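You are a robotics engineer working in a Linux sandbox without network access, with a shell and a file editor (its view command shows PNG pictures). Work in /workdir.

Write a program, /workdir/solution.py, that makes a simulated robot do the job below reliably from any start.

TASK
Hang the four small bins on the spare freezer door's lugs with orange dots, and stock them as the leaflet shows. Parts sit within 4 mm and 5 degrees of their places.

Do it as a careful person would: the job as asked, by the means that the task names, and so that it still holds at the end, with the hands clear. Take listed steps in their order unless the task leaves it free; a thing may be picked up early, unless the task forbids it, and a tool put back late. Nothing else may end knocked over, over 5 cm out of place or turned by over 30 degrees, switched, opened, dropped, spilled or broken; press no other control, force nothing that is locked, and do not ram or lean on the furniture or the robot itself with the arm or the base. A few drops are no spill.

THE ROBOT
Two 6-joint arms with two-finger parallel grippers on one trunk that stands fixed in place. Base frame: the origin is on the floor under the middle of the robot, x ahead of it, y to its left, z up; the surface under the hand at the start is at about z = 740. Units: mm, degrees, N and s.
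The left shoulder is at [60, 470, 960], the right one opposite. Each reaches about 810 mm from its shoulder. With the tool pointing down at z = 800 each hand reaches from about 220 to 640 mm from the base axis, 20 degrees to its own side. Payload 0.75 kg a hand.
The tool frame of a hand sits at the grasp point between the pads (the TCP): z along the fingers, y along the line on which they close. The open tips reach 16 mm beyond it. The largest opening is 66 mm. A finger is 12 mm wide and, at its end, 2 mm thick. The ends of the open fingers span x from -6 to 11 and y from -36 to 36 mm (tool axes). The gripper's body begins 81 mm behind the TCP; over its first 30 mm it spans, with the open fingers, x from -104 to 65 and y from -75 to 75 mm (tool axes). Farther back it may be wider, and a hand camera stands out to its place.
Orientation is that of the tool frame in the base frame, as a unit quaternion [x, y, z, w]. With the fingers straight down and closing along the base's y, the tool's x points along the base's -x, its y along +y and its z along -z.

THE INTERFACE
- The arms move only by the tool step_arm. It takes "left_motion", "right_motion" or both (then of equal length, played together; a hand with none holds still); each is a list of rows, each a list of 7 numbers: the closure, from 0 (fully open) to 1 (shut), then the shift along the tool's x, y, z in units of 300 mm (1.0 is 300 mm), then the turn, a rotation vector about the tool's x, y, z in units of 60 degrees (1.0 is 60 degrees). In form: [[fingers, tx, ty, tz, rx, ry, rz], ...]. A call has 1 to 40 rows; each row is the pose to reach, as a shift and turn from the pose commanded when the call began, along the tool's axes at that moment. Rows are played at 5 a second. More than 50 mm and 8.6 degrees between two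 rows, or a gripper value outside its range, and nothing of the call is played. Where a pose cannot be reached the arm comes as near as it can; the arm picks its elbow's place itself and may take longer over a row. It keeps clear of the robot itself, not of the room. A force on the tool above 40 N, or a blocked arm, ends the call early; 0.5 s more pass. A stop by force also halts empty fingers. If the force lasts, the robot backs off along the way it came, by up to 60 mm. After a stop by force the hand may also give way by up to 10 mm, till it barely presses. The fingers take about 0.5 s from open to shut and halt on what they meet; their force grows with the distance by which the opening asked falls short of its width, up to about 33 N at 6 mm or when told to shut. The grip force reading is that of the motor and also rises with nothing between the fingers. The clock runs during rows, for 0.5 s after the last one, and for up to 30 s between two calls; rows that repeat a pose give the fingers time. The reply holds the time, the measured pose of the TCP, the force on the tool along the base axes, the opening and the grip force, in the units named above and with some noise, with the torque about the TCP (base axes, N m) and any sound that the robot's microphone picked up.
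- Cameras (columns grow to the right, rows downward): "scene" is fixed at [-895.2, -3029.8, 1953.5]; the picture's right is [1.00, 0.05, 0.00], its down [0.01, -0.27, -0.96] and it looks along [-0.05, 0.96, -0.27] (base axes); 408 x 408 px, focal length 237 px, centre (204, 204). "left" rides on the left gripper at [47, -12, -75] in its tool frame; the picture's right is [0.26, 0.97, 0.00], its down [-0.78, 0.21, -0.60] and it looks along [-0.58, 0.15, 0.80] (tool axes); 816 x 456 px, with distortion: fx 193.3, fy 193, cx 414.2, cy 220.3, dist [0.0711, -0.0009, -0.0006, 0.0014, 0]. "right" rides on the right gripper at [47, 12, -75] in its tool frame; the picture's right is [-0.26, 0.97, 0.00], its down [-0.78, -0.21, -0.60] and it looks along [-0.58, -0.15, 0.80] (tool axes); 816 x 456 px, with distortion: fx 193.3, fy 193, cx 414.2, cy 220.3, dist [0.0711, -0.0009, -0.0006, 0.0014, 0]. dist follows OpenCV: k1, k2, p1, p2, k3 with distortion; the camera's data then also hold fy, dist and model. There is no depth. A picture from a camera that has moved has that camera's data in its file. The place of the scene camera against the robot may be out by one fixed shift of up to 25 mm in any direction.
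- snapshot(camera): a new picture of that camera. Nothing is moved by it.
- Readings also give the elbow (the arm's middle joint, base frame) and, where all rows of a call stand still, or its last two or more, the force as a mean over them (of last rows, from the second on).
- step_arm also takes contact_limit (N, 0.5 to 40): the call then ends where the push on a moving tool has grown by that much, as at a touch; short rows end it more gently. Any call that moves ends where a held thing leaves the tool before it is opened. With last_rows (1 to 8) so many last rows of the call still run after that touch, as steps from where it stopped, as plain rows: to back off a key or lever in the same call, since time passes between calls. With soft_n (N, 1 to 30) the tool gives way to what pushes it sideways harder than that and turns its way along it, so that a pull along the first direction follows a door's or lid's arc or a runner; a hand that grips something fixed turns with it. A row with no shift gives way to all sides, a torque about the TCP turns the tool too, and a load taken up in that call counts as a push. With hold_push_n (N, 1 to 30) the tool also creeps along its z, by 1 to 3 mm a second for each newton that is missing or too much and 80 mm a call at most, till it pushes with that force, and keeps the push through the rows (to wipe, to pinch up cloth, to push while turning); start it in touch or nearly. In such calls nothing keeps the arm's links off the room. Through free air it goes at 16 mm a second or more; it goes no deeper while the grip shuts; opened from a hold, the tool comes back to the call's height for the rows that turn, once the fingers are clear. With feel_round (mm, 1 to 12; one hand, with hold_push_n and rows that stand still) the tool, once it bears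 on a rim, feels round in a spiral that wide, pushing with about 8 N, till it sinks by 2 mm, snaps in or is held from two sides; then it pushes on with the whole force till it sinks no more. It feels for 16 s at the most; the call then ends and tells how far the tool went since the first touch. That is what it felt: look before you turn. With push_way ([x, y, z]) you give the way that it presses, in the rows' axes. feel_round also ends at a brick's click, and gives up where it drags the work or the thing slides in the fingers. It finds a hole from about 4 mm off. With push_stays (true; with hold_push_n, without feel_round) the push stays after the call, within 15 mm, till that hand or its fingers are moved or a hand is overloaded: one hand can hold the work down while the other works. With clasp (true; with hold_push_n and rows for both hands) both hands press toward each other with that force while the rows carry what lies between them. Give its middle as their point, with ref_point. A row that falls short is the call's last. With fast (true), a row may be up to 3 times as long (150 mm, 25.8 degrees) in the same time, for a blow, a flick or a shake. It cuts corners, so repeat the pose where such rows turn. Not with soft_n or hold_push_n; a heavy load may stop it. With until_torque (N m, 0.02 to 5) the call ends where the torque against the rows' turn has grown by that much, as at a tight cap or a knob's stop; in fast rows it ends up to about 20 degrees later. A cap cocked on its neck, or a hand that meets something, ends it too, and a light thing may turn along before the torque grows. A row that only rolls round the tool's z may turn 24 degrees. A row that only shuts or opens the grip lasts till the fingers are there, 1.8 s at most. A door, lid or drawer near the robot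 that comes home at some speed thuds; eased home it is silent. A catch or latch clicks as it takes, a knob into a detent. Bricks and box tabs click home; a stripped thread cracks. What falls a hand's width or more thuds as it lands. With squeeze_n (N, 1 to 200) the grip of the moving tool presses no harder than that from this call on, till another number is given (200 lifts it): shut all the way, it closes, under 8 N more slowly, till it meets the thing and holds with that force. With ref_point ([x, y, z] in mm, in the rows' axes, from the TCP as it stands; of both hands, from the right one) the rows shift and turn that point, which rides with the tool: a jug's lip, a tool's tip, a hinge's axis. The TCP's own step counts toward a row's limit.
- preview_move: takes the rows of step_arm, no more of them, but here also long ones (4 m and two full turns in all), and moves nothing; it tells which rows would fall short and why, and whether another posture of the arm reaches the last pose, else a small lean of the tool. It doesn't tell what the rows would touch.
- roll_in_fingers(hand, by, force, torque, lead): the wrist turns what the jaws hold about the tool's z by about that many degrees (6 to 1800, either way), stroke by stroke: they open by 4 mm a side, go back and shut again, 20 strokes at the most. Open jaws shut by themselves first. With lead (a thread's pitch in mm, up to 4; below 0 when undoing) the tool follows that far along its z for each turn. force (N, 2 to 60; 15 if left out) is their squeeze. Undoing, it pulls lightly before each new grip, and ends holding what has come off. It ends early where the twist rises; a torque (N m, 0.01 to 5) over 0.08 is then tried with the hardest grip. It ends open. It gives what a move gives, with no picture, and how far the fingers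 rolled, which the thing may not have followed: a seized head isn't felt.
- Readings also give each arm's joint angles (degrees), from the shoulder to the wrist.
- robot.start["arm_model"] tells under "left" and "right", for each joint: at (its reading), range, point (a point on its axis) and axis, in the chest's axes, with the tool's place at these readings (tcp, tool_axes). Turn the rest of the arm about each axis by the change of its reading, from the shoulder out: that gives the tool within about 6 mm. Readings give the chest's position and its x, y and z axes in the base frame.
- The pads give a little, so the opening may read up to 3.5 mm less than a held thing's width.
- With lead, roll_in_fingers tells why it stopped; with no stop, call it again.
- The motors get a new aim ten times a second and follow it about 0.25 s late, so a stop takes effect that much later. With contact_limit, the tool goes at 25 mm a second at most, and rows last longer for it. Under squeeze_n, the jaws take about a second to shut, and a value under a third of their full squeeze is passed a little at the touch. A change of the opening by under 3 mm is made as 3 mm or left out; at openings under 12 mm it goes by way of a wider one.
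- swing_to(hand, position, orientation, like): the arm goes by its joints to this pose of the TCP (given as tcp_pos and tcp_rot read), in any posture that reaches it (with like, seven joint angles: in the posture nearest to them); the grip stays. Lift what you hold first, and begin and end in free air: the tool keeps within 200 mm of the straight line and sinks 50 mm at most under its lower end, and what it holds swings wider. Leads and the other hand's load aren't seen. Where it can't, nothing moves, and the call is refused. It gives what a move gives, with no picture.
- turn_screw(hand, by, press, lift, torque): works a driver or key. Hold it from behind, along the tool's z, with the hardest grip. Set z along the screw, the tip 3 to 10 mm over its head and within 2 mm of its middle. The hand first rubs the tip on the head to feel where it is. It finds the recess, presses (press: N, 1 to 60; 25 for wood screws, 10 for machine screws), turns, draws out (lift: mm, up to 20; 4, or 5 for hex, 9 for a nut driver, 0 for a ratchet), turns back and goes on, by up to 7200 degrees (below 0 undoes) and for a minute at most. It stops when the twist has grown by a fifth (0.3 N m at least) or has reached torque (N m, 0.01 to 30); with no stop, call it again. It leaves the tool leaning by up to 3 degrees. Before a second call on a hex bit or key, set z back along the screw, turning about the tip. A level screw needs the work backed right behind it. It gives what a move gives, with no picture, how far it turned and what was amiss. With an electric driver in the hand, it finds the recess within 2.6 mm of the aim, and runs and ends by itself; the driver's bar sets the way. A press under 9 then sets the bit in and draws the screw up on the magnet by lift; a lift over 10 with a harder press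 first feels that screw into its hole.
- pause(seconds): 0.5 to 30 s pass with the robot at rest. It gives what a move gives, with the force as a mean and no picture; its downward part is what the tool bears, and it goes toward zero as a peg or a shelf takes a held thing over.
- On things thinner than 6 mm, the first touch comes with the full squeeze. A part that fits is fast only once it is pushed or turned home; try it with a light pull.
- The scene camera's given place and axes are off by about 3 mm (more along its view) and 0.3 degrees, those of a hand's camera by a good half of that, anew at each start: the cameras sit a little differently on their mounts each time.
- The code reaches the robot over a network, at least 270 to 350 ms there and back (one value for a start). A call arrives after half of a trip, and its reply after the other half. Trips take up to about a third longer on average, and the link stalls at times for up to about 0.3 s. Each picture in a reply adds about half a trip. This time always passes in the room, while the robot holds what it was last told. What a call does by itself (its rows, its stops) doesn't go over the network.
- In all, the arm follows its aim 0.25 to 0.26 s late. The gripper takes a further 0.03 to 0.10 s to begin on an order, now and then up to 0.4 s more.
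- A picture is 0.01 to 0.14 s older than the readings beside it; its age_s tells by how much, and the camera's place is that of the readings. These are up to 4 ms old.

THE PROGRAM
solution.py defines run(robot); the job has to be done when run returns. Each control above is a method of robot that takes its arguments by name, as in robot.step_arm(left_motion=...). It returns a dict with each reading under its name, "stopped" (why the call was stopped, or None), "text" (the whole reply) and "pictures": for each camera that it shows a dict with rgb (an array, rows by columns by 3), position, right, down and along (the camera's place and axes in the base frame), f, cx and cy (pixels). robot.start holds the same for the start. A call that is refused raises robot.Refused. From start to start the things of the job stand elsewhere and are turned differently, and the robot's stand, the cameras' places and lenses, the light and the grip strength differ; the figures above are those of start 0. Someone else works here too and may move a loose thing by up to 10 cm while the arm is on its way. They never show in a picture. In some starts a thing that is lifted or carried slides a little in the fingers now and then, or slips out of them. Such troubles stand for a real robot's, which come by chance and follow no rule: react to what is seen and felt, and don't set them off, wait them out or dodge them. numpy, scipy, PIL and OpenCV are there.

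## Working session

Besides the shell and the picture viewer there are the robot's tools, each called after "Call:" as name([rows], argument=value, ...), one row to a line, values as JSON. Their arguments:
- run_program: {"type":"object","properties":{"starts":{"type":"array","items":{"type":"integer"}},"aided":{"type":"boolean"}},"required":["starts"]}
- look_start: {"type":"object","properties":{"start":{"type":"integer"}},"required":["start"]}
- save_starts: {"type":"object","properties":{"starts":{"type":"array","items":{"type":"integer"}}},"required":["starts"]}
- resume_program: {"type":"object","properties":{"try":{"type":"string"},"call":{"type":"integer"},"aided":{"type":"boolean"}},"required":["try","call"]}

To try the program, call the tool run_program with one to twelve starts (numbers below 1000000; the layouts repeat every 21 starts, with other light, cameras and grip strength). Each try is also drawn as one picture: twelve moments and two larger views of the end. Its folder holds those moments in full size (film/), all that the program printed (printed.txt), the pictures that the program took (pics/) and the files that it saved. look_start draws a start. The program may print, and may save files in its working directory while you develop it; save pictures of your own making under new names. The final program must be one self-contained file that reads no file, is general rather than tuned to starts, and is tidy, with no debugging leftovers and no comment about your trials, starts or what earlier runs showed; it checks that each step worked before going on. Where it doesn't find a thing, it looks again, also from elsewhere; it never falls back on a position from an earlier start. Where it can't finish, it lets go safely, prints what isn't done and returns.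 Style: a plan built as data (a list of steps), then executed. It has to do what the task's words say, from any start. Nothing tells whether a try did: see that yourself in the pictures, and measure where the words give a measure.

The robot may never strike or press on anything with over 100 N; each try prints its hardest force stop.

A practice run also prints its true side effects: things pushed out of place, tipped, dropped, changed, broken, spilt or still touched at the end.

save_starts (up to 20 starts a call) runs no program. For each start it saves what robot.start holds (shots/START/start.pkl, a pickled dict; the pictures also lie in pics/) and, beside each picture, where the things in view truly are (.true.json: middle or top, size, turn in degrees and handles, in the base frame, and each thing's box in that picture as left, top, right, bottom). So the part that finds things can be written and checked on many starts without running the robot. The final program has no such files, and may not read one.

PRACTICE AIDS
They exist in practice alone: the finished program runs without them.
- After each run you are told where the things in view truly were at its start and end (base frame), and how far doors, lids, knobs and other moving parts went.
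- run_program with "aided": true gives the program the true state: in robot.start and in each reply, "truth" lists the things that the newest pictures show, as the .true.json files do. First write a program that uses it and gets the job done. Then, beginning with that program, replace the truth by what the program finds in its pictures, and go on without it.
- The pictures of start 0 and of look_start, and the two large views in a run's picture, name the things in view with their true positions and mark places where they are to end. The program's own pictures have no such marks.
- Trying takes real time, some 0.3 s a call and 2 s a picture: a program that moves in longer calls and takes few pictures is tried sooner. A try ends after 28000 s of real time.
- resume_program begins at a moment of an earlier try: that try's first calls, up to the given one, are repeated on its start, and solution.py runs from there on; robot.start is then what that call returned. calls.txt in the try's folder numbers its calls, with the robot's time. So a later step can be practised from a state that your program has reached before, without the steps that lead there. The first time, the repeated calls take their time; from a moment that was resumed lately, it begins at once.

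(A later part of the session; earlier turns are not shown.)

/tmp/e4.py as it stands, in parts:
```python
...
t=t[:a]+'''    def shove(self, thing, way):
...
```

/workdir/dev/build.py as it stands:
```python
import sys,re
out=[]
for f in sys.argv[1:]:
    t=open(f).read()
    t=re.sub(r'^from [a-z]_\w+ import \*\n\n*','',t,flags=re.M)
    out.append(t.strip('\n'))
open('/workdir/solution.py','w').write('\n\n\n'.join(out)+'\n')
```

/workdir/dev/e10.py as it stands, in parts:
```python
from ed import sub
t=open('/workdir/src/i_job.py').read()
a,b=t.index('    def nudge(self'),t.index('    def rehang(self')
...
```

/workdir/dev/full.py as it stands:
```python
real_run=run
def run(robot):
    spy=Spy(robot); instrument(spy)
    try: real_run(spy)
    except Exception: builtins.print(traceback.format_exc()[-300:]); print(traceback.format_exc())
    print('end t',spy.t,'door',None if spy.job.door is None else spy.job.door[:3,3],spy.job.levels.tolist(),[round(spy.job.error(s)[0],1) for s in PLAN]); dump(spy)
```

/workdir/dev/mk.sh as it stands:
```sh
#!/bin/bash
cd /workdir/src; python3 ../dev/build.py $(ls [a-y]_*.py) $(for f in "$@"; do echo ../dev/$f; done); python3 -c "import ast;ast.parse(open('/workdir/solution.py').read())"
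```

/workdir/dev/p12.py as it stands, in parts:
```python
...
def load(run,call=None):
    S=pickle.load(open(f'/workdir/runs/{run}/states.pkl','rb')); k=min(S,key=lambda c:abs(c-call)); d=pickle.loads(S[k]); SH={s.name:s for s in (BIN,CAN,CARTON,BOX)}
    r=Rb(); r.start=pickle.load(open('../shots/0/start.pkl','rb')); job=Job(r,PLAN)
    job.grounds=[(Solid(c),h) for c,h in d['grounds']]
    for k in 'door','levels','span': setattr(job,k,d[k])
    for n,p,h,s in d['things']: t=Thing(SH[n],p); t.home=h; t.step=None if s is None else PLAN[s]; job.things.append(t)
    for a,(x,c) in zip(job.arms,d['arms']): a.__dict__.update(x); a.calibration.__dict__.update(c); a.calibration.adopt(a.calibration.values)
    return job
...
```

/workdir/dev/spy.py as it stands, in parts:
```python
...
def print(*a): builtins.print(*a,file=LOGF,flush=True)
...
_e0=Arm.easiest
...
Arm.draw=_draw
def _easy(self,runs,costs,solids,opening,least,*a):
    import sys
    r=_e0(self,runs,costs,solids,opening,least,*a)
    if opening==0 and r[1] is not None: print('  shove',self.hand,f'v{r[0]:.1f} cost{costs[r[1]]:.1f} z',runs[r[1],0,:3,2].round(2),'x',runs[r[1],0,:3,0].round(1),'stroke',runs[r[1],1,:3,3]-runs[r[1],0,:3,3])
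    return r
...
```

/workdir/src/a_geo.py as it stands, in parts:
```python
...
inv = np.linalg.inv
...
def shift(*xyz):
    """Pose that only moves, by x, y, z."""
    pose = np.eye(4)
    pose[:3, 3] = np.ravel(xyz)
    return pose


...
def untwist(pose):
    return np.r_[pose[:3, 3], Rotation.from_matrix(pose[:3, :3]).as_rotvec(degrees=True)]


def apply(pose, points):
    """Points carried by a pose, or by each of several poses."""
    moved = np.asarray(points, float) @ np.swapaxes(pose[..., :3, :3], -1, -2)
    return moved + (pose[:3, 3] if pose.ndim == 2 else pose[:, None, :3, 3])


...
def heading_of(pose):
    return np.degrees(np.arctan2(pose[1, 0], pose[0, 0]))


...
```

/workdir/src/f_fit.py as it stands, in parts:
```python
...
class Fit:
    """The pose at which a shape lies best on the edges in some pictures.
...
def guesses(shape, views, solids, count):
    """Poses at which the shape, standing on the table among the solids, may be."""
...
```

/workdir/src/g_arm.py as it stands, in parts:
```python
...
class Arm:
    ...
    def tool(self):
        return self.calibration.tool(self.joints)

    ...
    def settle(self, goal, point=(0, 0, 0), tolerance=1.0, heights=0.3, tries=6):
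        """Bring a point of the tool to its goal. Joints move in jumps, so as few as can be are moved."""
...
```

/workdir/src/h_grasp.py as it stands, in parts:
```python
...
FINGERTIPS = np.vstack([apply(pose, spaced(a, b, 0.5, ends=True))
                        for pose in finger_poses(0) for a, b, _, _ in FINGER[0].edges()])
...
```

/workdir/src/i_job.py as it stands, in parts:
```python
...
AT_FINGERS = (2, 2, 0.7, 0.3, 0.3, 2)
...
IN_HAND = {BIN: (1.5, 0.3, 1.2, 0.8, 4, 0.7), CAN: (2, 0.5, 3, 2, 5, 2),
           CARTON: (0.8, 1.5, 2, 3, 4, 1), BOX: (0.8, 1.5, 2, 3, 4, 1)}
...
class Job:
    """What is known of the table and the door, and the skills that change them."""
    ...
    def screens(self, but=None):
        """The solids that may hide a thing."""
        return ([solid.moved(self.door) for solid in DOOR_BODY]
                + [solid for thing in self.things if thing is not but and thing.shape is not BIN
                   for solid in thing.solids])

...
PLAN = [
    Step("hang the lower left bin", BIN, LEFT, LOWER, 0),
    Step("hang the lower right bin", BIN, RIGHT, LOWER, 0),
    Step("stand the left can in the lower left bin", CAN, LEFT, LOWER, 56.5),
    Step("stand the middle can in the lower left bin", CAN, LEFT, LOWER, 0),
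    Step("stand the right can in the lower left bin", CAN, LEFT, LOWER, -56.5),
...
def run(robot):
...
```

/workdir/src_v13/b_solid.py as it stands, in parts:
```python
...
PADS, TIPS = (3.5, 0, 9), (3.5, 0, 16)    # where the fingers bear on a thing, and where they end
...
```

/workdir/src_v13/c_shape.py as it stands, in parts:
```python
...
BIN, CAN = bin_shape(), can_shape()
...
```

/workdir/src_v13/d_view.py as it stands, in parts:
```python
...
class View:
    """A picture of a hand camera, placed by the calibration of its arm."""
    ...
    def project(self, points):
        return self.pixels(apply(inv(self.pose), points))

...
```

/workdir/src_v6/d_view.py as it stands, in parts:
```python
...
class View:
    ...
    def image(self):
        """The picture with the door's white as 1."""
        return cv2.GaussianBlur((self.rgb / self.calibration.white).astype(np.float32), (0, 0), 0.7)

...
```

View /workdir/pics/m.png

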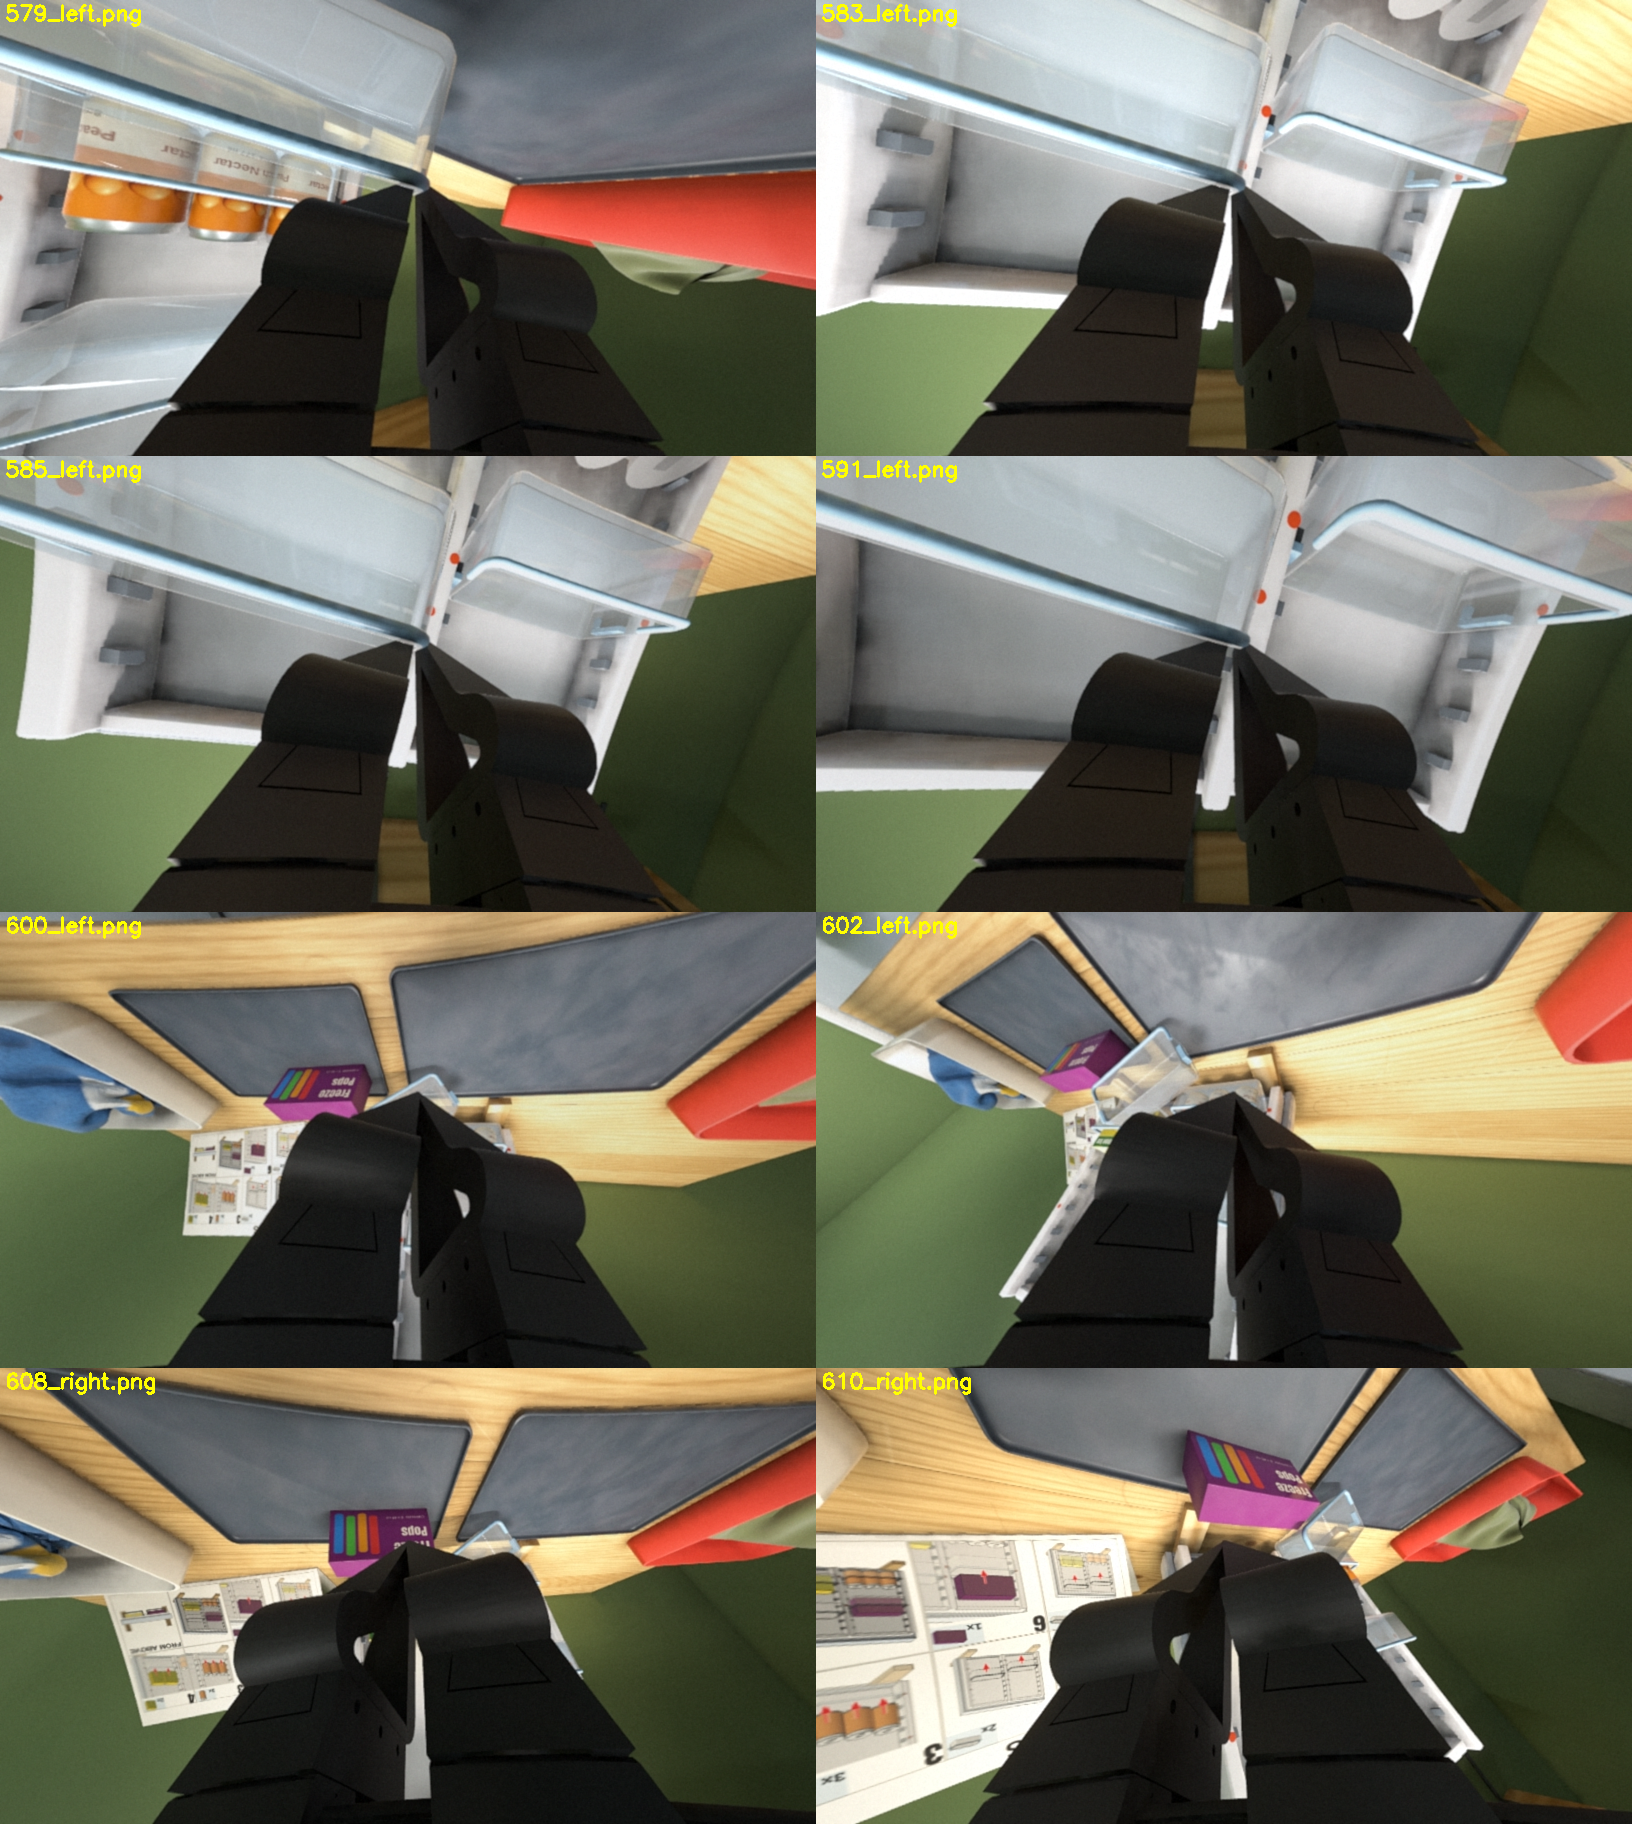

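```bash
cd /workdir; grep -H -B3 "left the tool" runs/0[34]*_start*/log.txt | grep -v TEXT | cut -c1-190 | tail -70; sed -n 535,570p runs/050_start49/calls.txt | tr '\n' ';'; cd dev; ./mk.sh base.py spy.py full.py
```

```text
runs/046_start18/log.txt- 178 pick true[ 377. -147.  793.] yaw27 tilt0/0 err[-1.3 -0.7 -0.1] dyaw0.0 tilt0.4 e0.80 c0.80 n91 op65.9 d0.6
runs/046_start18/log.txt- 182 pick true[ 377. -146.  814.] yaw27 tilt0/0 err[-0.7  0.1 -0.1] dyaw0.0 tilt0.5 e0.75 c0.83 n76 op48.7 d0.7
runs/046_start18/log.txt:   STOP step_arm stopped in row 6 (left hand): the held thing left the tool; the commanded pose is now the measured one
runs/046_start18/log.txt:To stand the right can in the lower left bin: the left arm was stopped: stopped in row 6 (left hand): the held thing left the tool; the commanded pose is now the mea
--
runs/046_start2/log.txt- 145 pick true[399. -49. 793.] yaw5 tilt0/0 err[-1.5  0.1  0.7] dyaw0.0 tilt0.0 e0.88 c0.85 n56 op65.7 d1.4
runs/046_start2/log.txt- 147 pick true[399. -49. 793.] yaw5 tilt0/0 err[-0.8  0.   0.7] dyaw0.0 tilt0.1 e0.81 c0.83 n52 op65.7 d0.7
runs/046_start2/log.txt- 151 pick true[400. -48. 818.] yaw5 tilt0/0 err[-1.4 -0.6  0.5] dyaw0.0 tilt0.4 e0.81 c0.82 n41 op49.0 d0.2
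runs/046_start2/log.txt:   STOP step_arm stopped in row 7 (left hand): the held thing left the tool; the commanded pose is now the measured one
runs/046_start2/log.txt:To stand the middle can in the lower left bin: the left arm was stopped: stopped in row 7 (left hand): the held thing left the tool; the commanded pose is now the mea
--
runs/047_start21/log.txt-  move left v-5.6 from[503. 239.] hd0 tcp[-17. -87.  59.] z[ 0.6  0.  -0.8] x[0.8 0.  0.6]
runs/047_start21/log.txt- 59 pick true[503. 239. 774.] yaw0 tilt0/0 err[ 0.4  0.7 -0.5] dyaw0.2 tilt0.0 e0.84 c0.78 n127 op23.9 d1.5
runs/047_start21/log.txt- 64 pick true[504. 237. 774.] yaw0 tilt0/0 err[-0.1  2.   0.2] dyaw0.1 tilt0.1 e0.79 c0.63 n60 op2.5 d1.1
runs/047_start21/log.txt:   STOP step_arm stopped in row 9 (left hand): the held thing left the tool; the commanded pose is now the measured one
runs/047_start21/log.txt:To hang the lower left bin: the left arm was stopped: stopped in row 9 (left hand): the held thing left the tool; the commanded pose is now the measured one.
--
runs/047_start21/log.txt- 230 pick true[ 410. -142.  793.] yaw26 tilt0/0 err[-0.2  0.7  0.2] dyaw0.0 tilt0.0 e0.80 c0.83 n91 op66.0 d0.4
runs/047_start21/log.txt- 232 pick true[ 410. -142.  793.] yaw26 tilt0/0 err[-0.1  0.9  0.1] dyaw0.0 tilt0.4 e0.72 c0.84 n87 op66.0 d0.4
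runs/047_start21/log.txt- 235 pick true[ 409. -144.  817.] yaw26 tilt0/0 err[0.2 1.1 0. ] dyaw0.0 tilt0.3 e0.69 c0.84 n74 op48.4 d0.7
runs/047_start21/log.txt:   STOP step_arm stopped in row 6 (left hand): the held thing left the tool; the commanded pose is now the measured one
runs/047_start21/log.txt:To stand the right can in the lower left bin: the left arm was stopped: stopped in row 6 (left hand): the held thing left the tool; the commanded pose is now the mea
--
runs/047_start23/log.txt-   settle 3 tries miss 0.8 [-0.5  0.6 -0.2] bias [ 0.1 -0.   0.4  0.4 -0.2 -0.1]
runs/047_start23/log.txt- 606 pick true[397. 451. 774.] yaw0 tilt0/0 err[ 0.3  0.7 -0.4] dyaw0.3 tilt0.1 e0.70 c0.59 n50 op2.2 d0.6
runs/047_start23/log.txt- 608 pick true[395. 450. 795.] yaw0 tilt1/4 err[-0.9  0.7 -0.5] dyaw0.9 tilt1.7 e0.55 c0.47 n52 op2.2 d1.0
runs/047_start23/log.txt:   STOP step_arm stopped in row 12 (left hand): the held thing left the tool; the commanded pose is now the measured one
runs/047_start23/log.txt:To hang the upper right bin: the left arm was stopped: stopped in row 12 (left hand): the held thing left the tool; the commanded pose is now the measured one.
--
runs/047_start28/log.txt-  move right v10.6 from[ 488. -199.] hd8 tcp[-0.  2. 93.] z[ 0.  0. -1.] x[-0.  1. -0.]
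runs/047_start28/log.txt- 318 pick true[ 488. -199.  790.] yaw8 tilt0/0 err[-0.6  0.2  0.6] dyaw-0.2 tilt0.0 e0.93 c0.90 n58 op63.8 d0.7
runs/047_start28/log.txt- 320 pick true[ 488. -199.  790.] yaw8 tilt0/0 err[-0.5  0.4  0.7] dyaw0.0 tilt0.0 e0.93 c0.87 n58 op63.8 d0.3
runs/047_start28/log.txt:   STOP step_arm stopped in row 10 (right hand): the held thing left the tool; the commanded pose is now the measured one
runs/047_start28/log.txt:To stand the right carton in the lower right bin: the right arm was stopped: stopped in row 10 (right hand): the held thing left the tool; the commanded pose is now 
--
runs/047_start28/log.txt- 346 pick true[ 485. -200.  790.] yaw8 tilt0/0 err[-1.   0.6  0.6] dyaw-0.3 tilt0.0 e0.93 c0.90 n58 op61.6 d0.6
runs/047_start28/log.txt- 348 pick true[ 485. -200.  790.] yaw8 tilt0/0 err[-1.3  0.9  0.7] dyaw-0.1 tilt0.0 e0.89 c0.87 n58 op61.6 d0.4
runs/047_start28/log.txt- 351 pick true[ 484. -200.  814.] yaw8 tilt0/0 err[-0.9  0.4  1.1] dyaw-0.4 tilt0.4 e0.85 c0.86 n47 op39.9 d0.3
runs/047_start28/log.txt:   STOP step_arm stopped in row 6 (right hand): the held thing left the tool; the commanded pose is now the measured one
runs/047_start28/log.txt:To stand the right carton in the lower right bin: the right arm was stopped: stopped in row 6 (right hand): the held thing left the tool; the commanded pose is now t
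--
runs/047_start28/log.txt- 530 pick true[499. -35. 793.] yaw2 tilt0/0 err[0.1 0.2 0.3] dyaw0.0 tilt0.0 e0.96 c0.86 n99 op65.5 d0.5
runs/047_start28/log.txt- 532 pick true[499. -35. 793.] yaw2 tilt0/0 err[ 0.2 -0.   0.4] dyaw-0.0 tilt0.1 e0.96 c0.85 n83 op65.5 d0.2
runs/047_start28/log.txt- 536 pick true[500. -37. 817.] yaw2 tilt1/2 err[-0.1  0.7 -0.7] dyaw0.1 tilt0.8 e0.96 c0.85 n73 op46.4 d1.4
runs/047_start28/log.txt:   STOP step_arm stopped in row 8 (left hand): the held thing left the tool; the commanded pose is now the measured one
runs/047_start28/log.txt:To stand the box in the upper left bin: the left arm was stopped: stopped in row 8 (left hand): the held thing left the tool; the commanded pose is now the measured 
--
runs/047_start38/log.txt- 245 pick true[412. -32. 790.] yaw0 tilt0/0 err[-0.6  0.9  0.3] dyaw0.5 tilt0.0 e0.91 c0.90 n58 op66.0 d1.1
runs/047_start38/log.txt- 247 pick true[412. -32. 790.] yaw0 tilt0/0 err[-0.6  1.   0. ] dyaw0.6 tilt0.1 e0.91 c0.90 n58 op66.0 d0.3
runs/047_start38/log.txt- 252 pick true[415. -32. 812.] yaw0 tilt4/3 err[-1.4  0.8  0.4] dyaw0.2 tilt2.9 e0.87 c0.89 n52 op41.8 d2.9
runs/047_start38/log.txt:   STOP step_arm stopped in row 7 (left hand): the held thing left the tool; the commanded pose is now the measured one
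runs/047_start38/log.txt:To stand the left carton in the lower right bin: the left arm was stopped: stopped in row 7 (left hand): the held thing left the tool; the commanded pose is now the 
--
runs/047_start38/log.txt- 655 pick true[499. -35. 793.] yaw2 tilt0/0 err[-0.1  0.1 -0.3] dyaw-0.0 tilt0.0 e0.95 c0.84 n84 op66.0 d0.2
runs/047_start38/log.txt-   settle 4 tries miss 0.7 [0.3 0.6 0. ] bias [-0.   0.1 -0.   0.   0.   0.1]
runs/047_start38/log.txt- 662 pick true[502. -35. 819.] yaw2 tilt2/2 err[-0.7  1.  -1.6] dyaw-0.4 tilt2.0 e0.94 c0.85 n75 op45.1 d3.0
runs/047_start38/log.txt:   STOP step_arm stopped in row 7 (left hand): the held thing left the tool; the commanded pose is now the measured one
runs/047_start38/log.txt:To stand the box in the upper left bin: the left arm was stopped: stopped in row 7 (left hand): the held thing left the tool; the commanded pose is now the measured 
--
runs/049_start46/log.txt-   settle 1 tries miss 1.8 [ 0.4 -1.7  0.8] bias [ 0.1 -0.1  0.2 -0.1 -0.2  0.2]
runs/049_start46/log.txt- 236 pick true[ 611. -202.  786.] yaw-30 tilt0/0 err[0.5 0.3 0.3] dyaw0.5 tilt0.1 e0.89 c0.91 n73 op62.2 d0.5
runs/049_start46/log.txt- 240 pick true[ 612. -203.  805.] yaw-30 tilt0/0 err[-0.1 -0.3  0.3] dyaw0.3 tilt0.4 e0.85 c0.91 n68 op39.7 d0.6
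runs/049_start46/log.txt:   STOP step_arm stopped in row 5 (right hand): the held thing left the tool; the commanded pose is now the measured one
runs/049_start46/log.txt:To stand the left carton in the lower right bin: the right arm was stopped: stopped in row 5 (right hand): the held thing left the tool; the commanded pose is now th
--
runs/049_start47/log.txt- 275 pick true[424. -31. 790.] yaw0 tilt0/0 err[-1.3  0.2  0.1] dyaw0.2 tilt0.2 e0.88 c0.90 n71 op65.8 d0.2
runs/049_start47/log.txt-   settle 6 tries miss 0.9 [ 0.3 -0.6  0.9] bias [-0.2  0.1  0.3  0.1 -0.1 -0.1]
runs/049_start47/log.txt- 284 pick true[423. -28. 808.] yaw0 tilt0/0 err[-1.5  0.   0.1] dyaw0.5 tilt0.6 e0.86 c0.89 n59 op42.6 d1.2
runs/049_start47/log.txt:   STOP step_arm stopped in row 7 (left hand): the held thing left the tool; the commanded pose is now the measured one
runs/049_start47/log.txt:To stand the left carton in the lower right bin: the left arm was stopped: stopped in row 7 (left hand): the held thing left the tool; the commanded pose is now the 
535 1326.0 s snapshot;536 1329.3 s step_arm;537 1331.4 s step_arm;538 1332.5 s swing_to;539 1334.8 s step_arm;540 1336.4 s step_arm;541 1343.7 s step_arm;542 1347.5 s step_arm;543 1349.2 s step_arm;544 1349.6 s snapshot;545 1354.6 s step_arm;546 1354.9 s snapshot;547 1358.6 s step_arm;548 1359.0 s snapshot;549 1362.9 s step_arm;550 1368.4 s step_arm;551 1370.2 s step_arm;552 1370.6 s snapshot;553 1375.3 s step_arm;554 1375.6 s snapshot;555 1379.3 s step_arm;556 1379.7 s snapshot;557 1382.9 s step_arm;558 1383.3 s snapshot;559 1393.5 s step_arm;560 1397.2 s step_arm;561 1397.5 s snapshot;562 1402.6 s step_arm;563 1403.0 s snapshot;564 1406.1 s step_arm;565 1406.4 s snapshot;566 1409.9 s step_arm;567 1416.2 s step_arm;568 1416.5 s snapshot;569 1420.5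 s step_arm;570 1420.9 s snapshot;
```

Call:
run_program(starts=[49,50,20,52], aided=true)

```text
start 49: the program ran to its end; ended at 587 s after 240 calls; force stops 0; side effects: none; picture: runs/051_start49/film.png
truly, at the start (base frame, mm): small door bin middle [390.0, 439.0, 774.0], turned -89.0 degrees; small door bin middle [393.0, 227.0, 774.0], turned -89.0 degrees; small door bin middle [496.0, 441.0, 774.0], turned -89.0 degrees; small door bin middle [499.0, 229.0, 774.0], turned -89.0 degrees; peach nectar can middle [399.0, 35.0, 793.0], turned -110.0 degrees; peach nectar can middle [399.0, -49.0, 793.0], turned -85.0 degrees; peach nectar can middle [601.0, -211.0, 789.0], turned -89.0 degrees; lemon ice carton middle [398.0, -218.0, 790.0], turned 160.0 degrees; lemon ice carton middle [488.0, -199.0, 790.0], turned 98.0 degrees; freeze pop box middle [499.0, -35.0, 793.0], turned -88.0 degrees; blue t-shirt middle [490.0, -495.0, 779.0], its own corners (two of the hem, then the upper outer ends) [[409.0, -490.0, 746.0], [485.0, -472.0, 745.0], [506.0, -593.0, 745.0], [429.0, -422.0, 747.0]], the middle of its top edge [582.0, -548.0, 746.0], 17% lying open; white tub middle [481.0, -505.0, 777.0], turned -90.0 degrees
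truly, at the end (base frame, mm): small door bin middle [628.0, 7.0, 868.0], turned -90.0 degrees; small door bin middle [627.0, 221.0, 822.0], turned -90.0 degrees; peach nectar can middle [627.0, 278.0, 845.0], turned -77.0 degrees; peach nectar can middle [630.0, 223.0, 845.0], turned -42.0 degrees; peach nectar can middle [631.0, 165.0, 845.0], turned -106.0 degrees; lemon ice carton middle [398.0, -218.0, 790.0], turned 160.0 degrees; lemon ice carton middle [488.0, -199.0, 790.0], turned 98.0 degrees; freeze pop box middle [499.0, -35.0, 793.0], turned -88.0 degrees; spare freezer door middle [685.0, 116.0, 981.0], turned -90.0 degrees; bin tray middle [445.0, 334.0, 747.0], turned -89.0 degrees; stock tray middle [451.0, -105.0, 747.0], turned -90.0 degrees; blue t-shirt middle [490.0, -495.0, 779.0], its own corners (two of the hem, then the upper outer ends) [[409.0, -490.0, 746.0], [485.0, -472.0, 745.0], [506.0, -593.0, 745.0], [429.0, -422.0, 747.0]], the middle of its top edge [582.0, -548.0, 746.0], 17% lying open; white tub middle [481.0, -505.0, 777.0], turned -90.0 degrees
                ~~~~~~~~~~~^^^^^^^^^^^^^^^^^^^^^^^^^^^^^^^^^^^^^^^^^^^^^^^^^^^^^
                             opening=0, least=1, bend=STRETCHED), arm) for arm in self.arms]
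                             ^^^^^^^^^^^^^^^^^^^^^^^^^^^^^^^^^^^
TypeError: _easy() got an unexpected keyword argument 'bend'

start 50: the program ran to its end; ended at 495 s after 201 calls; force stops 0; side effects: none; picture: runs/051_start50/film.png
truly, at the start (base frame, mm): small door bin middle [387.0, 423.0, 774.0], turned -89.0 degrees; small door bin middle [392.0, 211.0, 774.0], turned -89.0 degrees; small door bin middle [493.0, 426.0, 774.0], turned -89.0 degrees; small door bin middle [498.0, 214.0, 774.0], turned -89.0 degrees; peach nectar can middle [399.0, 35.0, 793.0], turned -110.0 degrees; peach nectar can middle [399.0, -49.0, 793.0], turned -85.0 degrees; peach nectar can middle [399.0, -133.0, 793.0], turned -60.0 degrees; lemon ice carton middle [399.0, -233.0, 790.0], turned -87.0 degrees; lemon ice carton middle [499.0, -209.0, 790.0], turned -92.0 degrees; freeze pop box middle [499.0, -35.0, 793.0], turned -88.0 degrees; blue t-shirt middle [490.0, -495.0, 779.0], its own corners (two of the hem, then the upper outer ends) [[409.0, -490.0, 746.0], [485.0, -472.0, 745.0], [506.0, -593.0, 745.0], [429.0, -422.0, 747.0]], the middle of its top edge [582.0, -548.0, 746.0], 17% lying open; white tub middle [481.0, -505.0, 777.0], turned -90.0 degrees
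truly, at the end (base frame, mm): small door bin middle [387.0, 423.0, 774.0], turned -89.0 degrees; small door bin middle [628.0, 7.0, 869.0], turned -90.0 degrees; small door bin middle [493.0, 426.0, 774.0], turned -89.0 degrees; small door bin middle [628.0, 221.0, 822.0], turned -90.0 degrees; peach nectar can middle [629.0, 278.0, 845.0], turned -66.0 degrees; peach nectar can middle [630.0, 222.0, 845.0], turned -45.0 degrees; peach nectar can middle [632.0, 165.0, 845.0], turned -40.0 degrees; lemon ice carton middle [399.0, -233.0, 790.0], turned -87.0 degrees; lemon ice carton middle [499.0, -209.0, 790.0], turned -92.0 degrees; freeze pop box middle [499.0, -35.0, 793.0], turned -88.0 degrees; spare freezer door middle [685.0, 116.0, 981.0], turned -90.0 degrees; bin tray middle [444.0, 318.0, 747.0], turned -89.0 degrees; stock tray middle [451.0, -105.0, 747.0], turned -90.0 degrees; blue t-shirt middle [490.0, -495.0, 779.0], its own corners (two of the hem, then the upper outer ends) [[409.0, -490.0, 746.0], [485.0, -472.0, 745.0], [506.0, -593.0, 745.0], [429.0, -422.0, 747.0]], the middle of its top edge [582.0, -548.0, 746.0], 17% lying open; white tub middle [481.0, -505.0, 777.0], turned -90.0 degrees
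                ~~~~~~~~~~~^^^^^^^^^^^^^^^^^^^^^^^^^^^^^^^^^^^^^^^^^^^^^^^^^^^^^
                             opening=0, least=1, bend=STRETCHED), arm) for arm in self.arms]
                             ^^^^^^^^^^^^^^^^^^^^^^^^^^^^^^^^^^^
TypeError: _easy() got an unexpected keyword argument 'bend'

start 20: the program ran to its end; ended at 680 s after 282 calls; force stops 0; side effects: none; picture: runs/051_start20/film.png
truly, at the start (base frame, mm): small door bin middle [397.0, 451.0, 774.0], turned -90.0 degrees; small door bin middle [397.0, 239.0, 774.0], turned -90.0 degrees; small door bin middle [503.0, 451.0, 774.0], turned -90.0 degrees; small door bin middle [503.0, 239.0, 774.0], turned -90.0 degrees; peach nectar can middle [428.0, 45.0, 793.0], turned 89.0 degrees; peach nectar can middle [399.0, -49.0, 793.0], turned -85.0 degrees; peach nectar can middle [399.0, -133.0, 793.0], turned -60.0 degrees; lemon ice carton middle [474.0, -314.0, 786.0], turned 175.0 degrees; lemon ice carton middle [478.0, -224.0, 790.0], turned -54.0 degrees; freeze pop box middle [499.0, -35.0, 793.0], turned -88.0 degrees; blue t-shirt middle [490.0, -495.0, 779.0], its own corners (two of the hem, then the upper outer ends) [[409.0, -490.0, 746.0], [485.0, -472.0, 745.0], [506.0, -593.0, 745.0], [429.0, -422.0, 747.0]], the middle of its top edge [582.0, -548.0, 746.0], 17% lying open; white tub middle [481.0, -505.0, 777.0], turned -90.0 degrees
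truly, at the end (base frame, mm): small door bin middle [627.0, 8.0, 867.0], turned -90.0 degrees; lemon ice carton middle [474.0, -314.0, 786.0], turned 175.0 degrees; lemon ice carton middle [628.0, 49.0, 887.0], turned -86.0 degrees; freeze pop box middle [499.0, -35.0, 793.0], turned -88.0 degrees; spare freezer door middle [685.0, 116.0, 981.0], turned -90.0 degrees; stock tray middle [451.0, -105.0, 747.0], turned -90.0 degrees; blue t-shirt middle [490.0, -495.0, 779.0], its own corners (two of the hem, then the upper outer ends) [[409.0, -490.0, 746.0], [485.0, -472.0, 745.0], [506.0, -593.0, 745.0], [429.0, -422.0, 747.0]], the middle of its top edge [582.0, -548.0, 746.0], 17% lying open; bin tray middle [451.0, 345.0, 747.0], turned -90.0 degrees; white tub middle [481.0, -505.0, 777.0], turned -90.0 degrees
truly, parts that move: white pizza box left side turns from 90 (shut) to 0 (open) degrees: 0 at the start, 0 to 0 on the way, 0 at the end
                ~~~~~~~~~~~^^^^^^^^^^^^^^^^^^^^^^^^^^^^^^^^^^^^^^^^^^^^^^^^^^^^^
                             opening=0, least=1, bend=STRETCHED), arm) for arm in self.arms]
                             ^^^^^^^^^^^^^^^^^^^^^^^^^^^^^^^^^^^
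TypeError: _easy() got an unexpected keyword argument 'bend'

start 52: the program ran to its end; ended at 714 s after 291 calls; force stops 0; side effects: none; picture: runs/051_start52/film.png
truly, at the start (base frame, mm): small door bin middle [397.0, 501.0, 774.0], turned -90.0 degrees; small door bin middle [397.0, 289.0, 774.0], turned -90.0 degrees; small door bin middle [503.0, 501.0, 774.0], turned -90.0 degrees; small door bin middle [503.0, 289.0, 774.0], turned -90.0 degrees; peach nectar can middle [399.0, 85.0, 793.0], turned -110.0 degrees; peach nectar can middle [399.0, 1.0, 793.0], turned -85.0 degrees; peach nectar can middle [522.0, -121.0, 793.0], turned 84.0 degrees; lemon ice carton middle [399.0, -183.0, 790.0], turned -87.0 degrees; lemon ice carton middle [393.0, -264.0, 786.0], turned -4.0 degrees; freeze pop box middle [499.0, 15.0, 793.0], turned -88.0 degrees; blue t-shirt middle [490.0, -445.0, 779.0], its own corners (two of the hem, then the upper outer ends) [[409.0, -440.0, 746.0], [485.0, -422.0, 745.0], [506.0, -543.0, 745.0], [429.0, -372.0, 747.0]], the middle of its top edge [582.0, -498.0, 746.0], 17% lying open; white tub middle [481.0, -455.0, 777.0], turned -90.0 degrees
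truly, at the end (base frame, mm): small door bin middle [628.0, 60.0, 867.0], turned -90.0 degrees; small door bin middle [628.0, 273.0, 822.0], turned -90.0 degrees; peach nectar can middle [631.0, 273.0, 845.0], turned -98.0 degrees; peach nectar can middle [628.0, 331.0, 845.0], turned -48.0 degrees; peach nectar can middle [631.0, 217.0, 845.0], turned 121.0 degrees; lemon ice carton middle [399.0, -183.0, 790.0], turned -87.0 degrees; lemon ice carton middle [393.0, -264.0, 786.0], turned -4.0 degrees; freeze pop box middle [499.0, 15.0, 793.0], turned -88.0 degrees; spare freezer door middle [685.0, 166.0, 981.0], turned -90.0 degrees; bin tray middle [451.0, 395.0, 747.0], turned -90.0 degrees; stock tray middle [451.0, -55.0, 747.0], turned -90.0 degrees; blue t-shirt middle [490.0, -445.0, 779.0], its own corners (two of the hem, then the upper outer ends) [[409.0, -440.0, 746.0], [485.0, -422.0, 745.0], [506.0, -543.0, 745.0], [429.0, -372.0, 747.0]], the middle of its top edge [582.0, -498.0, 746.0], 17% lying open; white tub middle [481.0, -455.0, 777.0], turned -90.0 degrees
                ~~~~~~~~~~~^^^^^^^^^^^^^^^^^^^^^^^^^^^^^^^^^^^^^^^^^^^^^^^^^^^^^
                             opening=0, least=1, bend=STRETCHED), arm) for arm in self.arms]
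                             ^^^^^^^^^^^^^^^^^^^^^^^^^^^^^^^^^^^
TypeError: _easy() got an unexpected keyword argument 'bend'
```

```bash
cd /workdir/dev; python3 - <<'E'
s=open('spy.py').read()
s=s.replace("def _easy(self,runs,costs,solids,opening,least,*a):","def _easy(self,runs,costs,solids,opening,least,*a,**k):").replace("r=_e0(self,runs,costs,solids,opening,least,*a)","r=_e0(self,runs,costs,solids,opening,least,*a,**k)")
open('spy.py','w').write(s)
E
cat p12.py; ls ../runs/050_start49/pics | head -8; cat ../runs/050_start49/pics/591_left.json; sed -n 512,538p ../runs/050_start49/calls.txt | tr '\n' ';'; ls ../runs/050_start49/pics | grep png | head -40 | tr '\n' ' '
```

```text
# trade-off for packs with the calibrations of a run
from p1 import *
import i_job
def load(run,call=None):
    S=pickle.load(open(f'/workdir/runs/{run}/states.pkl','rb')); k=min(S,key=lambda c:abs(c-call)); d=pickle.loads(S[k]); SH={s.name:s for s in (BIN,CAN,CARTON,BOX)}
    r=Rb(); r.start=pickle.load(open('../shots/0/start.pkl','rb')); job=Job(r,PLAN)
    job.grounds=[(Solid(c),h) for c,h in d['grounds']]
    for k in 'door','levels','span': setattr(job,k,d[k])
    for n,p,h,s in d['things']: t=Thing(SH[n],p); t.home=h; t.step=None if s is None else PLAN[s]; job.things.append(t)
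    for a,(x,c) in zip(job.arms,d['arms']): a.__dict__.update(x); a.calibration.__dict__.update(c); a.calibration.adopt(a.calibration.values)
    return job
if __name__=='__main__':
  for run,call in (('037_start0',210),('037_start6',224),('037_start17',235)):
    job=load(run,call); print(run,[ (a.calibration.base@shift(SHOULDER[a.hand]))[:3,3]-job.door[:3,3]+[626,116,740] for a in job.arms])
    for si,arm in (5,0),(6,0),(6,1):
        step=PLAN[si]; arm=job.arms[arm]; ways=ways_in(step.shape,job.place_of(step)); sol=job.obstacles(arm); out=[]
        for w in ways:
            t=round(tilt_of(w.poses[-1]))
            if t not in (13,15,17,19): continue
            best=(-99,)
            for g in CARRYING[CARTON]:
                tools=np.array(w.poses[::-1])@g.lifted; tools=np.concatenate([tools,tools[:1]@LEAVING]); j=arm.calibration.joints(tools)
                if joint_room(j).min()<0: continue
                room=arm.clearance(j,sol,hand_skin(g.going),20)
                if room>5: best=max(best,(j[:,2].min(),room,g.lifted[1,3],np.degrees(np.arcsin(g.lifted[1,2]))))
            out.append(f't{t}: '+' '.join(f'{x:.0f}' for x in best))
        print(' ',si,arm.hand,' | '.join(out))
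000_left.json
000_left.png
000_right.json
000_right.png
000_scene.json
000_scene.png
005_left.json
005_left.png
{"position": [509.7, 77.3, 1102.4], "right": [-0.2399, 0.9136, -0.3282], "down": [-0.1373, 0.3028, 0.9432], "along": [0.961, 0.2713, 0.0528], "f": 193.3, "cx": 414.2, "cy": 220.3, "fy": 193.0, "dist": [0.0711, -0.0009, -0.0006, 0.0014, 0], "model": "radial", "age_s": 0.034}512 1273.0 s snapshot;513 1275.2 s step_arm;514 1278.4 s step_arm;515 1280.3 s step_arm;516 1282.1 s step_arm;517 1284.0 s step_arm;518 1285.8 s step_arm;519 1287.7 s step_arm;520 1289.5 s step_arm;521 1292.0 s step_arm;522 1292.3 s snapshot;523 1296.0 s step_arm;524 1296.4 s snapshot;525 1299.6 s step_arm;526 1306.7 s step_arm;527 1307.0 s snapshot;528 1309.2 s step_arm;529 1309.5 s snapshot;530 1312.0 s step_arm;531 1313.8 s step_arm;532 1317.9 s step_arm;533 1321.8 s step_arm;534 1325.6 s step_arm;535 1326.0 s snapshot;536 1329.3 s step_arm;537 1331.4 s step_arm;538 1332.5 s swing_to;000_left.png 000_right.png 000_scene.png 005_left.png 008_left.png 010_left.png 013_left.png 016_left.png 018_left.png 021_left.png 024_left.png 027_left.png 029_left.png 032_left.png 034_left.png 041_right.png 044_right.png 046_right.png 049_right.png 051_right.png 054_right.png 056_right.png 059_right.png 061_right.png 064_right.png 066_right.png 069_right.png 071_right.png 077_left.png 083_left.png 085_left.png 089_left.png 095_left.png 103_left.png 107_left.png 112_left.png 114_left.png 118_left.png 131_left.png 140_left.png 
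```

```bash
cd /workdir/dev; cat p1.py | head -20; cat > un.py <<'E'
# offline access to an unaided run
import sys,json,glob,pickle,os
sys.path.insert(0,'/workdir/src')
from i_job import *
np.set_printoptions(suppress=True,precision=1,linewidth=170)
def pic(run,n):
    f=[f for f in glob.glob(f'/workdir/runs/{run}/pics/{n:03d}_*.png') if 'scene' not in f][0]; return readpic(f)
def readpic(f):
    p={k:(np.array(v) if isinstance(v,list) else v) for k,v in json.load(open(f[:-3]+'json')).items()}
    p['rgb']=cv2.imread(f)[...,::-1].copy(); p['hand']=f[:-4].split('_')[-1]; return p
class Rb: Refused=KeyError
def loadrun(run):
    s=int(run.split('start')[1]); r=Rb(); r.start=pickle.load(open(f'/workdir/shots/{s}/start.pkl','rb')); job=Job(r,PLAN)
    fs=sorted(f for f in glob.glob(f'/workdir/runs/{run}/pics/*.png') if '/000_' not in f)
    hands=[f[:-4].split('_')[-1] for f in fs]; a=hands.index('right'); b=hands.index('left',a)
    views=[]
    for arm,part in zip(job.arms,(fs[:a],fs[a:min(b,a+13)])):
        vs=[View(readpic(f),arm.calibration,0.) for f in part]; views+=vs
        job.door,job.levels=arm.calibration.settle(vs,job.door)
    job.views=views; return job
def view(job,run,n,opening):
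    p=pic(run,n); arm=job.arms[p['hand']=='right']; return View(p,arm.calibration,opening)
def overlay(v,items,scale=1):
    im=cv2.resize(v.image[...,::-1].copy(),None,fx=scale,fy=scale)
    for shape,pose,col in items:
        for p in v.project(apply(pose,shape.marks[:,:3])):
            if abs(p).max()<2000: cv2.circle(im,tuple(int(round(x)) for x in (p+0.5)*scale-0.5),1,col,-1)
    return im
E
ls ../shots | tr '\n' ' '
```

```text
# offline check of the planner on true layouts
from d9 import *
from i_job import *
def tiny(m):
    g=m.grasp.pose; return f'{m.arm.hand[0]} v{m.value:.1f} from{m.pose[:2,3].round()} hd{heading_of(m.pose):.0f} tcp{g[:3,3].round()} z{g[:3,2].round(2)} x{g[:3,0].round(1)}'
class Rb: Refused=KeyError
def layout(s):
    r=Rb(); r.start=pickle.load(open(f'../shots/{s}/start.pkl','rb')); job=Job(r,PLAN)
    job.door=shift(626,166 if s==10 else 116,740); job.levels=[[0,4],[1,5]]
    seen={}
    import json,glob
    for f in glob.glob(f'../shots/{s}/pics/*.true.json'):
        d=json.load(open(f)); d=d if isinstance(d,list) else d.get('things',d)
        for t in true_things(d): seen[tuple(t.raw['centre'])]=t
    job.things=list(seen.values())
    if len(job.things)<10:
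        for t in scene(s)[1]:
            if min(norm(t.pose[:3,3]-u.pose[:3,3]) for u in job.things)>20: job.things.append(t)
    pass; ys=np.concatenate([apply(t.pose,t.shape.skin)[:,1] for t in job.things]); job.span=ys.min(),ys.max()
    job.note_grounds()
0 1 10 11 12 13 14 15 16 17 18 19 2 3 4 5 6 7 8 9 
```

Call:
save_starts(starts=[20,42,44,48,49,50,51,52,53,54,55,56])

```text
shots/20: start.pkl, pics/000_scene.true.json, pics/000_right.true.json, pics/000_left.true.json
shots/42: start.pkl, pics/000_scene.true.json, pics/000_right.true.json, pics/000_left.true.json
shots/44: start.pkl, pics/000_scene.true.json, pics/000_right.true.json, pics/000_left.true.json
shots/48: start.pkl, pics/000_scene.true.json, pics/000_right.true.json, pics/000_left.true.json
shots/49: start.pkl, pics/000_scene.true.json, pics/000_right.true.json, pics/000_left.true.json
shots/50: start.pkl, pics/000_scene.true.json, pics/000_right.true.json, pics/000_left.true.json
shots/51: start.pkl, pics/000_scene.true.json, pics/000_right.true.json, pics/000_left.true.json
shots/52: start.pkl, pics/000_scene.true.json, pics/000_right.true.json, pics/000_left.true.json
shots/53: start.pkl, pics/000_scene.true.json, pics/000_right.true.json, pics/000_left.true.json
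shots/54: start.pkl, pics/000_scene.true.json, pics/000_right.true.json, pics/000_left.true.json
shots/55: start.pkl, pics/000_scene.true.json, pics/000_right.true.json, pics/000_left.true.json
shots/56: start.pkl, pics/000_scene.true.json, pics/000_right.true.json, pics/000_left.true.json
```

```bash
cd /workdir/dev; cat > u1.py <<'E'
from un import *
run='050_start49'; job=loadrun(run); print(job.door[:3,3],job.levels)
arm=job.arms[0]
v=view(job,run,567,24); print('tool',v.tool[:3,3],v.tool[:3,2].round(2),v.tool[:3,0].round(2))
g=shift(0,0,0)
best=None
ps=guesses(BIN,[v,view(job,run,565,24)],job.screens(),4)
for p in ps:
    f=Fit(BIN,p,[v,view(job,run,565,24)],(8,8,3,.01,.01,8)); print(f.pose[:3,3],heading_of(f.pose),f.edges)
    if best is None or f.edges>best.edges: best=f
pose=best.pose; ims=[]; hold=None
for n in 577,579,583,585,591:
    v=view(job,run,n,2.3)
    if hold is None: f=Fit(BIN,pose,[v],AT_FINGERS)
    else:
        p=v.tool@hold; f=Fit(BIN,p,[v],2*np.array(IN_HAND[BIN]),job.screens(),p@shift(apply(inv(hold),PADS)))
    hold=inv(v.tool)@f.pose; t=inv(hold); tips=apply(t,FINGERTIPS)
    print(n,'bin in door',(inv(job.door)@f.pose)[:3,3],'ang',untwist(inv(job.door)@f.pose)[3:],'tcp',t[:3,3],'pitch',np.degrees(np.arccos(-t[2,2])).round(1),'bite',(60-tips[:,2].min()).round(1),f'e{f.edges:.2f}','j',v.joints)
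    ims.append(overlay(v,[(BIN,f.pose,(0,0,255))]))
ims.append(0*ims[0]); cv2.imwrite('../pics/m.png',np.vstack([np.hstack(ims[i:i+2]) for i in (0,2,4)]))
E
python3 u1.py
```

```text
[626. 114. 740.] [[0 4]
 [1 5]]
tool [397.6 309.6 835.8] [ 0.8  0.3 -0.5] [-0.5 -0.2 -0.8]
[475.8 246.5 743.7] 18.740186696067774 0.7334528629893736
[418.  176.6 743.4] -161.70356940622784 0.6426792431678328
[422.4 150.5 744.8] -161.5482727883163 0.7534391981682299
[401.1 224.  743.8] -161.49332022235237 0.6253765395114077
577 bin in door [-203.4   36.4    5. ] ang [   0.     0.1 -161.8] tcp [ -71.6 -160.1   67.3] pitch 58.2 bite 8.8 e0.14 j [  41.4   27.1  133.  -103.3   49.2  163.5]
579 bin in door [-213.8   40.    21. ] ang [  -6.5    1.5 -161.6] tcp [ -71.2 -160.2   67.1] pitch 60.8 bite 8.6 e0.36 j [ 41.3  22.7 134.1 -99.1  47.  157.4]
583 bin in door [-127.4 -183.9  288. ] ang [  -2.4    1.7 -175.9] tcp [ -69.9 -160.3   66.6] pitch 61.0 bite 9.1 e0.48 j [ 49.1  30.2  58.  -50.4  59.4  74.1]
585 bin in door [-138.6 -185.2  298.9] ang [  -2.4    1.7 -176.9] tcp [ -69.3 -160.3   66.5] pitch 61.2 bite 9.2 e0.54 j [ 49.8  28.4  59.  -50.1  59.4  73.2]
591 bin in door [ -87.1 -181.2  292.1] ang [  -1.1    3.6 -175.9] tcp [ -68.9 -160.4   66.7] pitch 60.6 bite 9.1 e0.18 j [ 45.9  37.5  44.1 -46.9  61.   65.5]
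```

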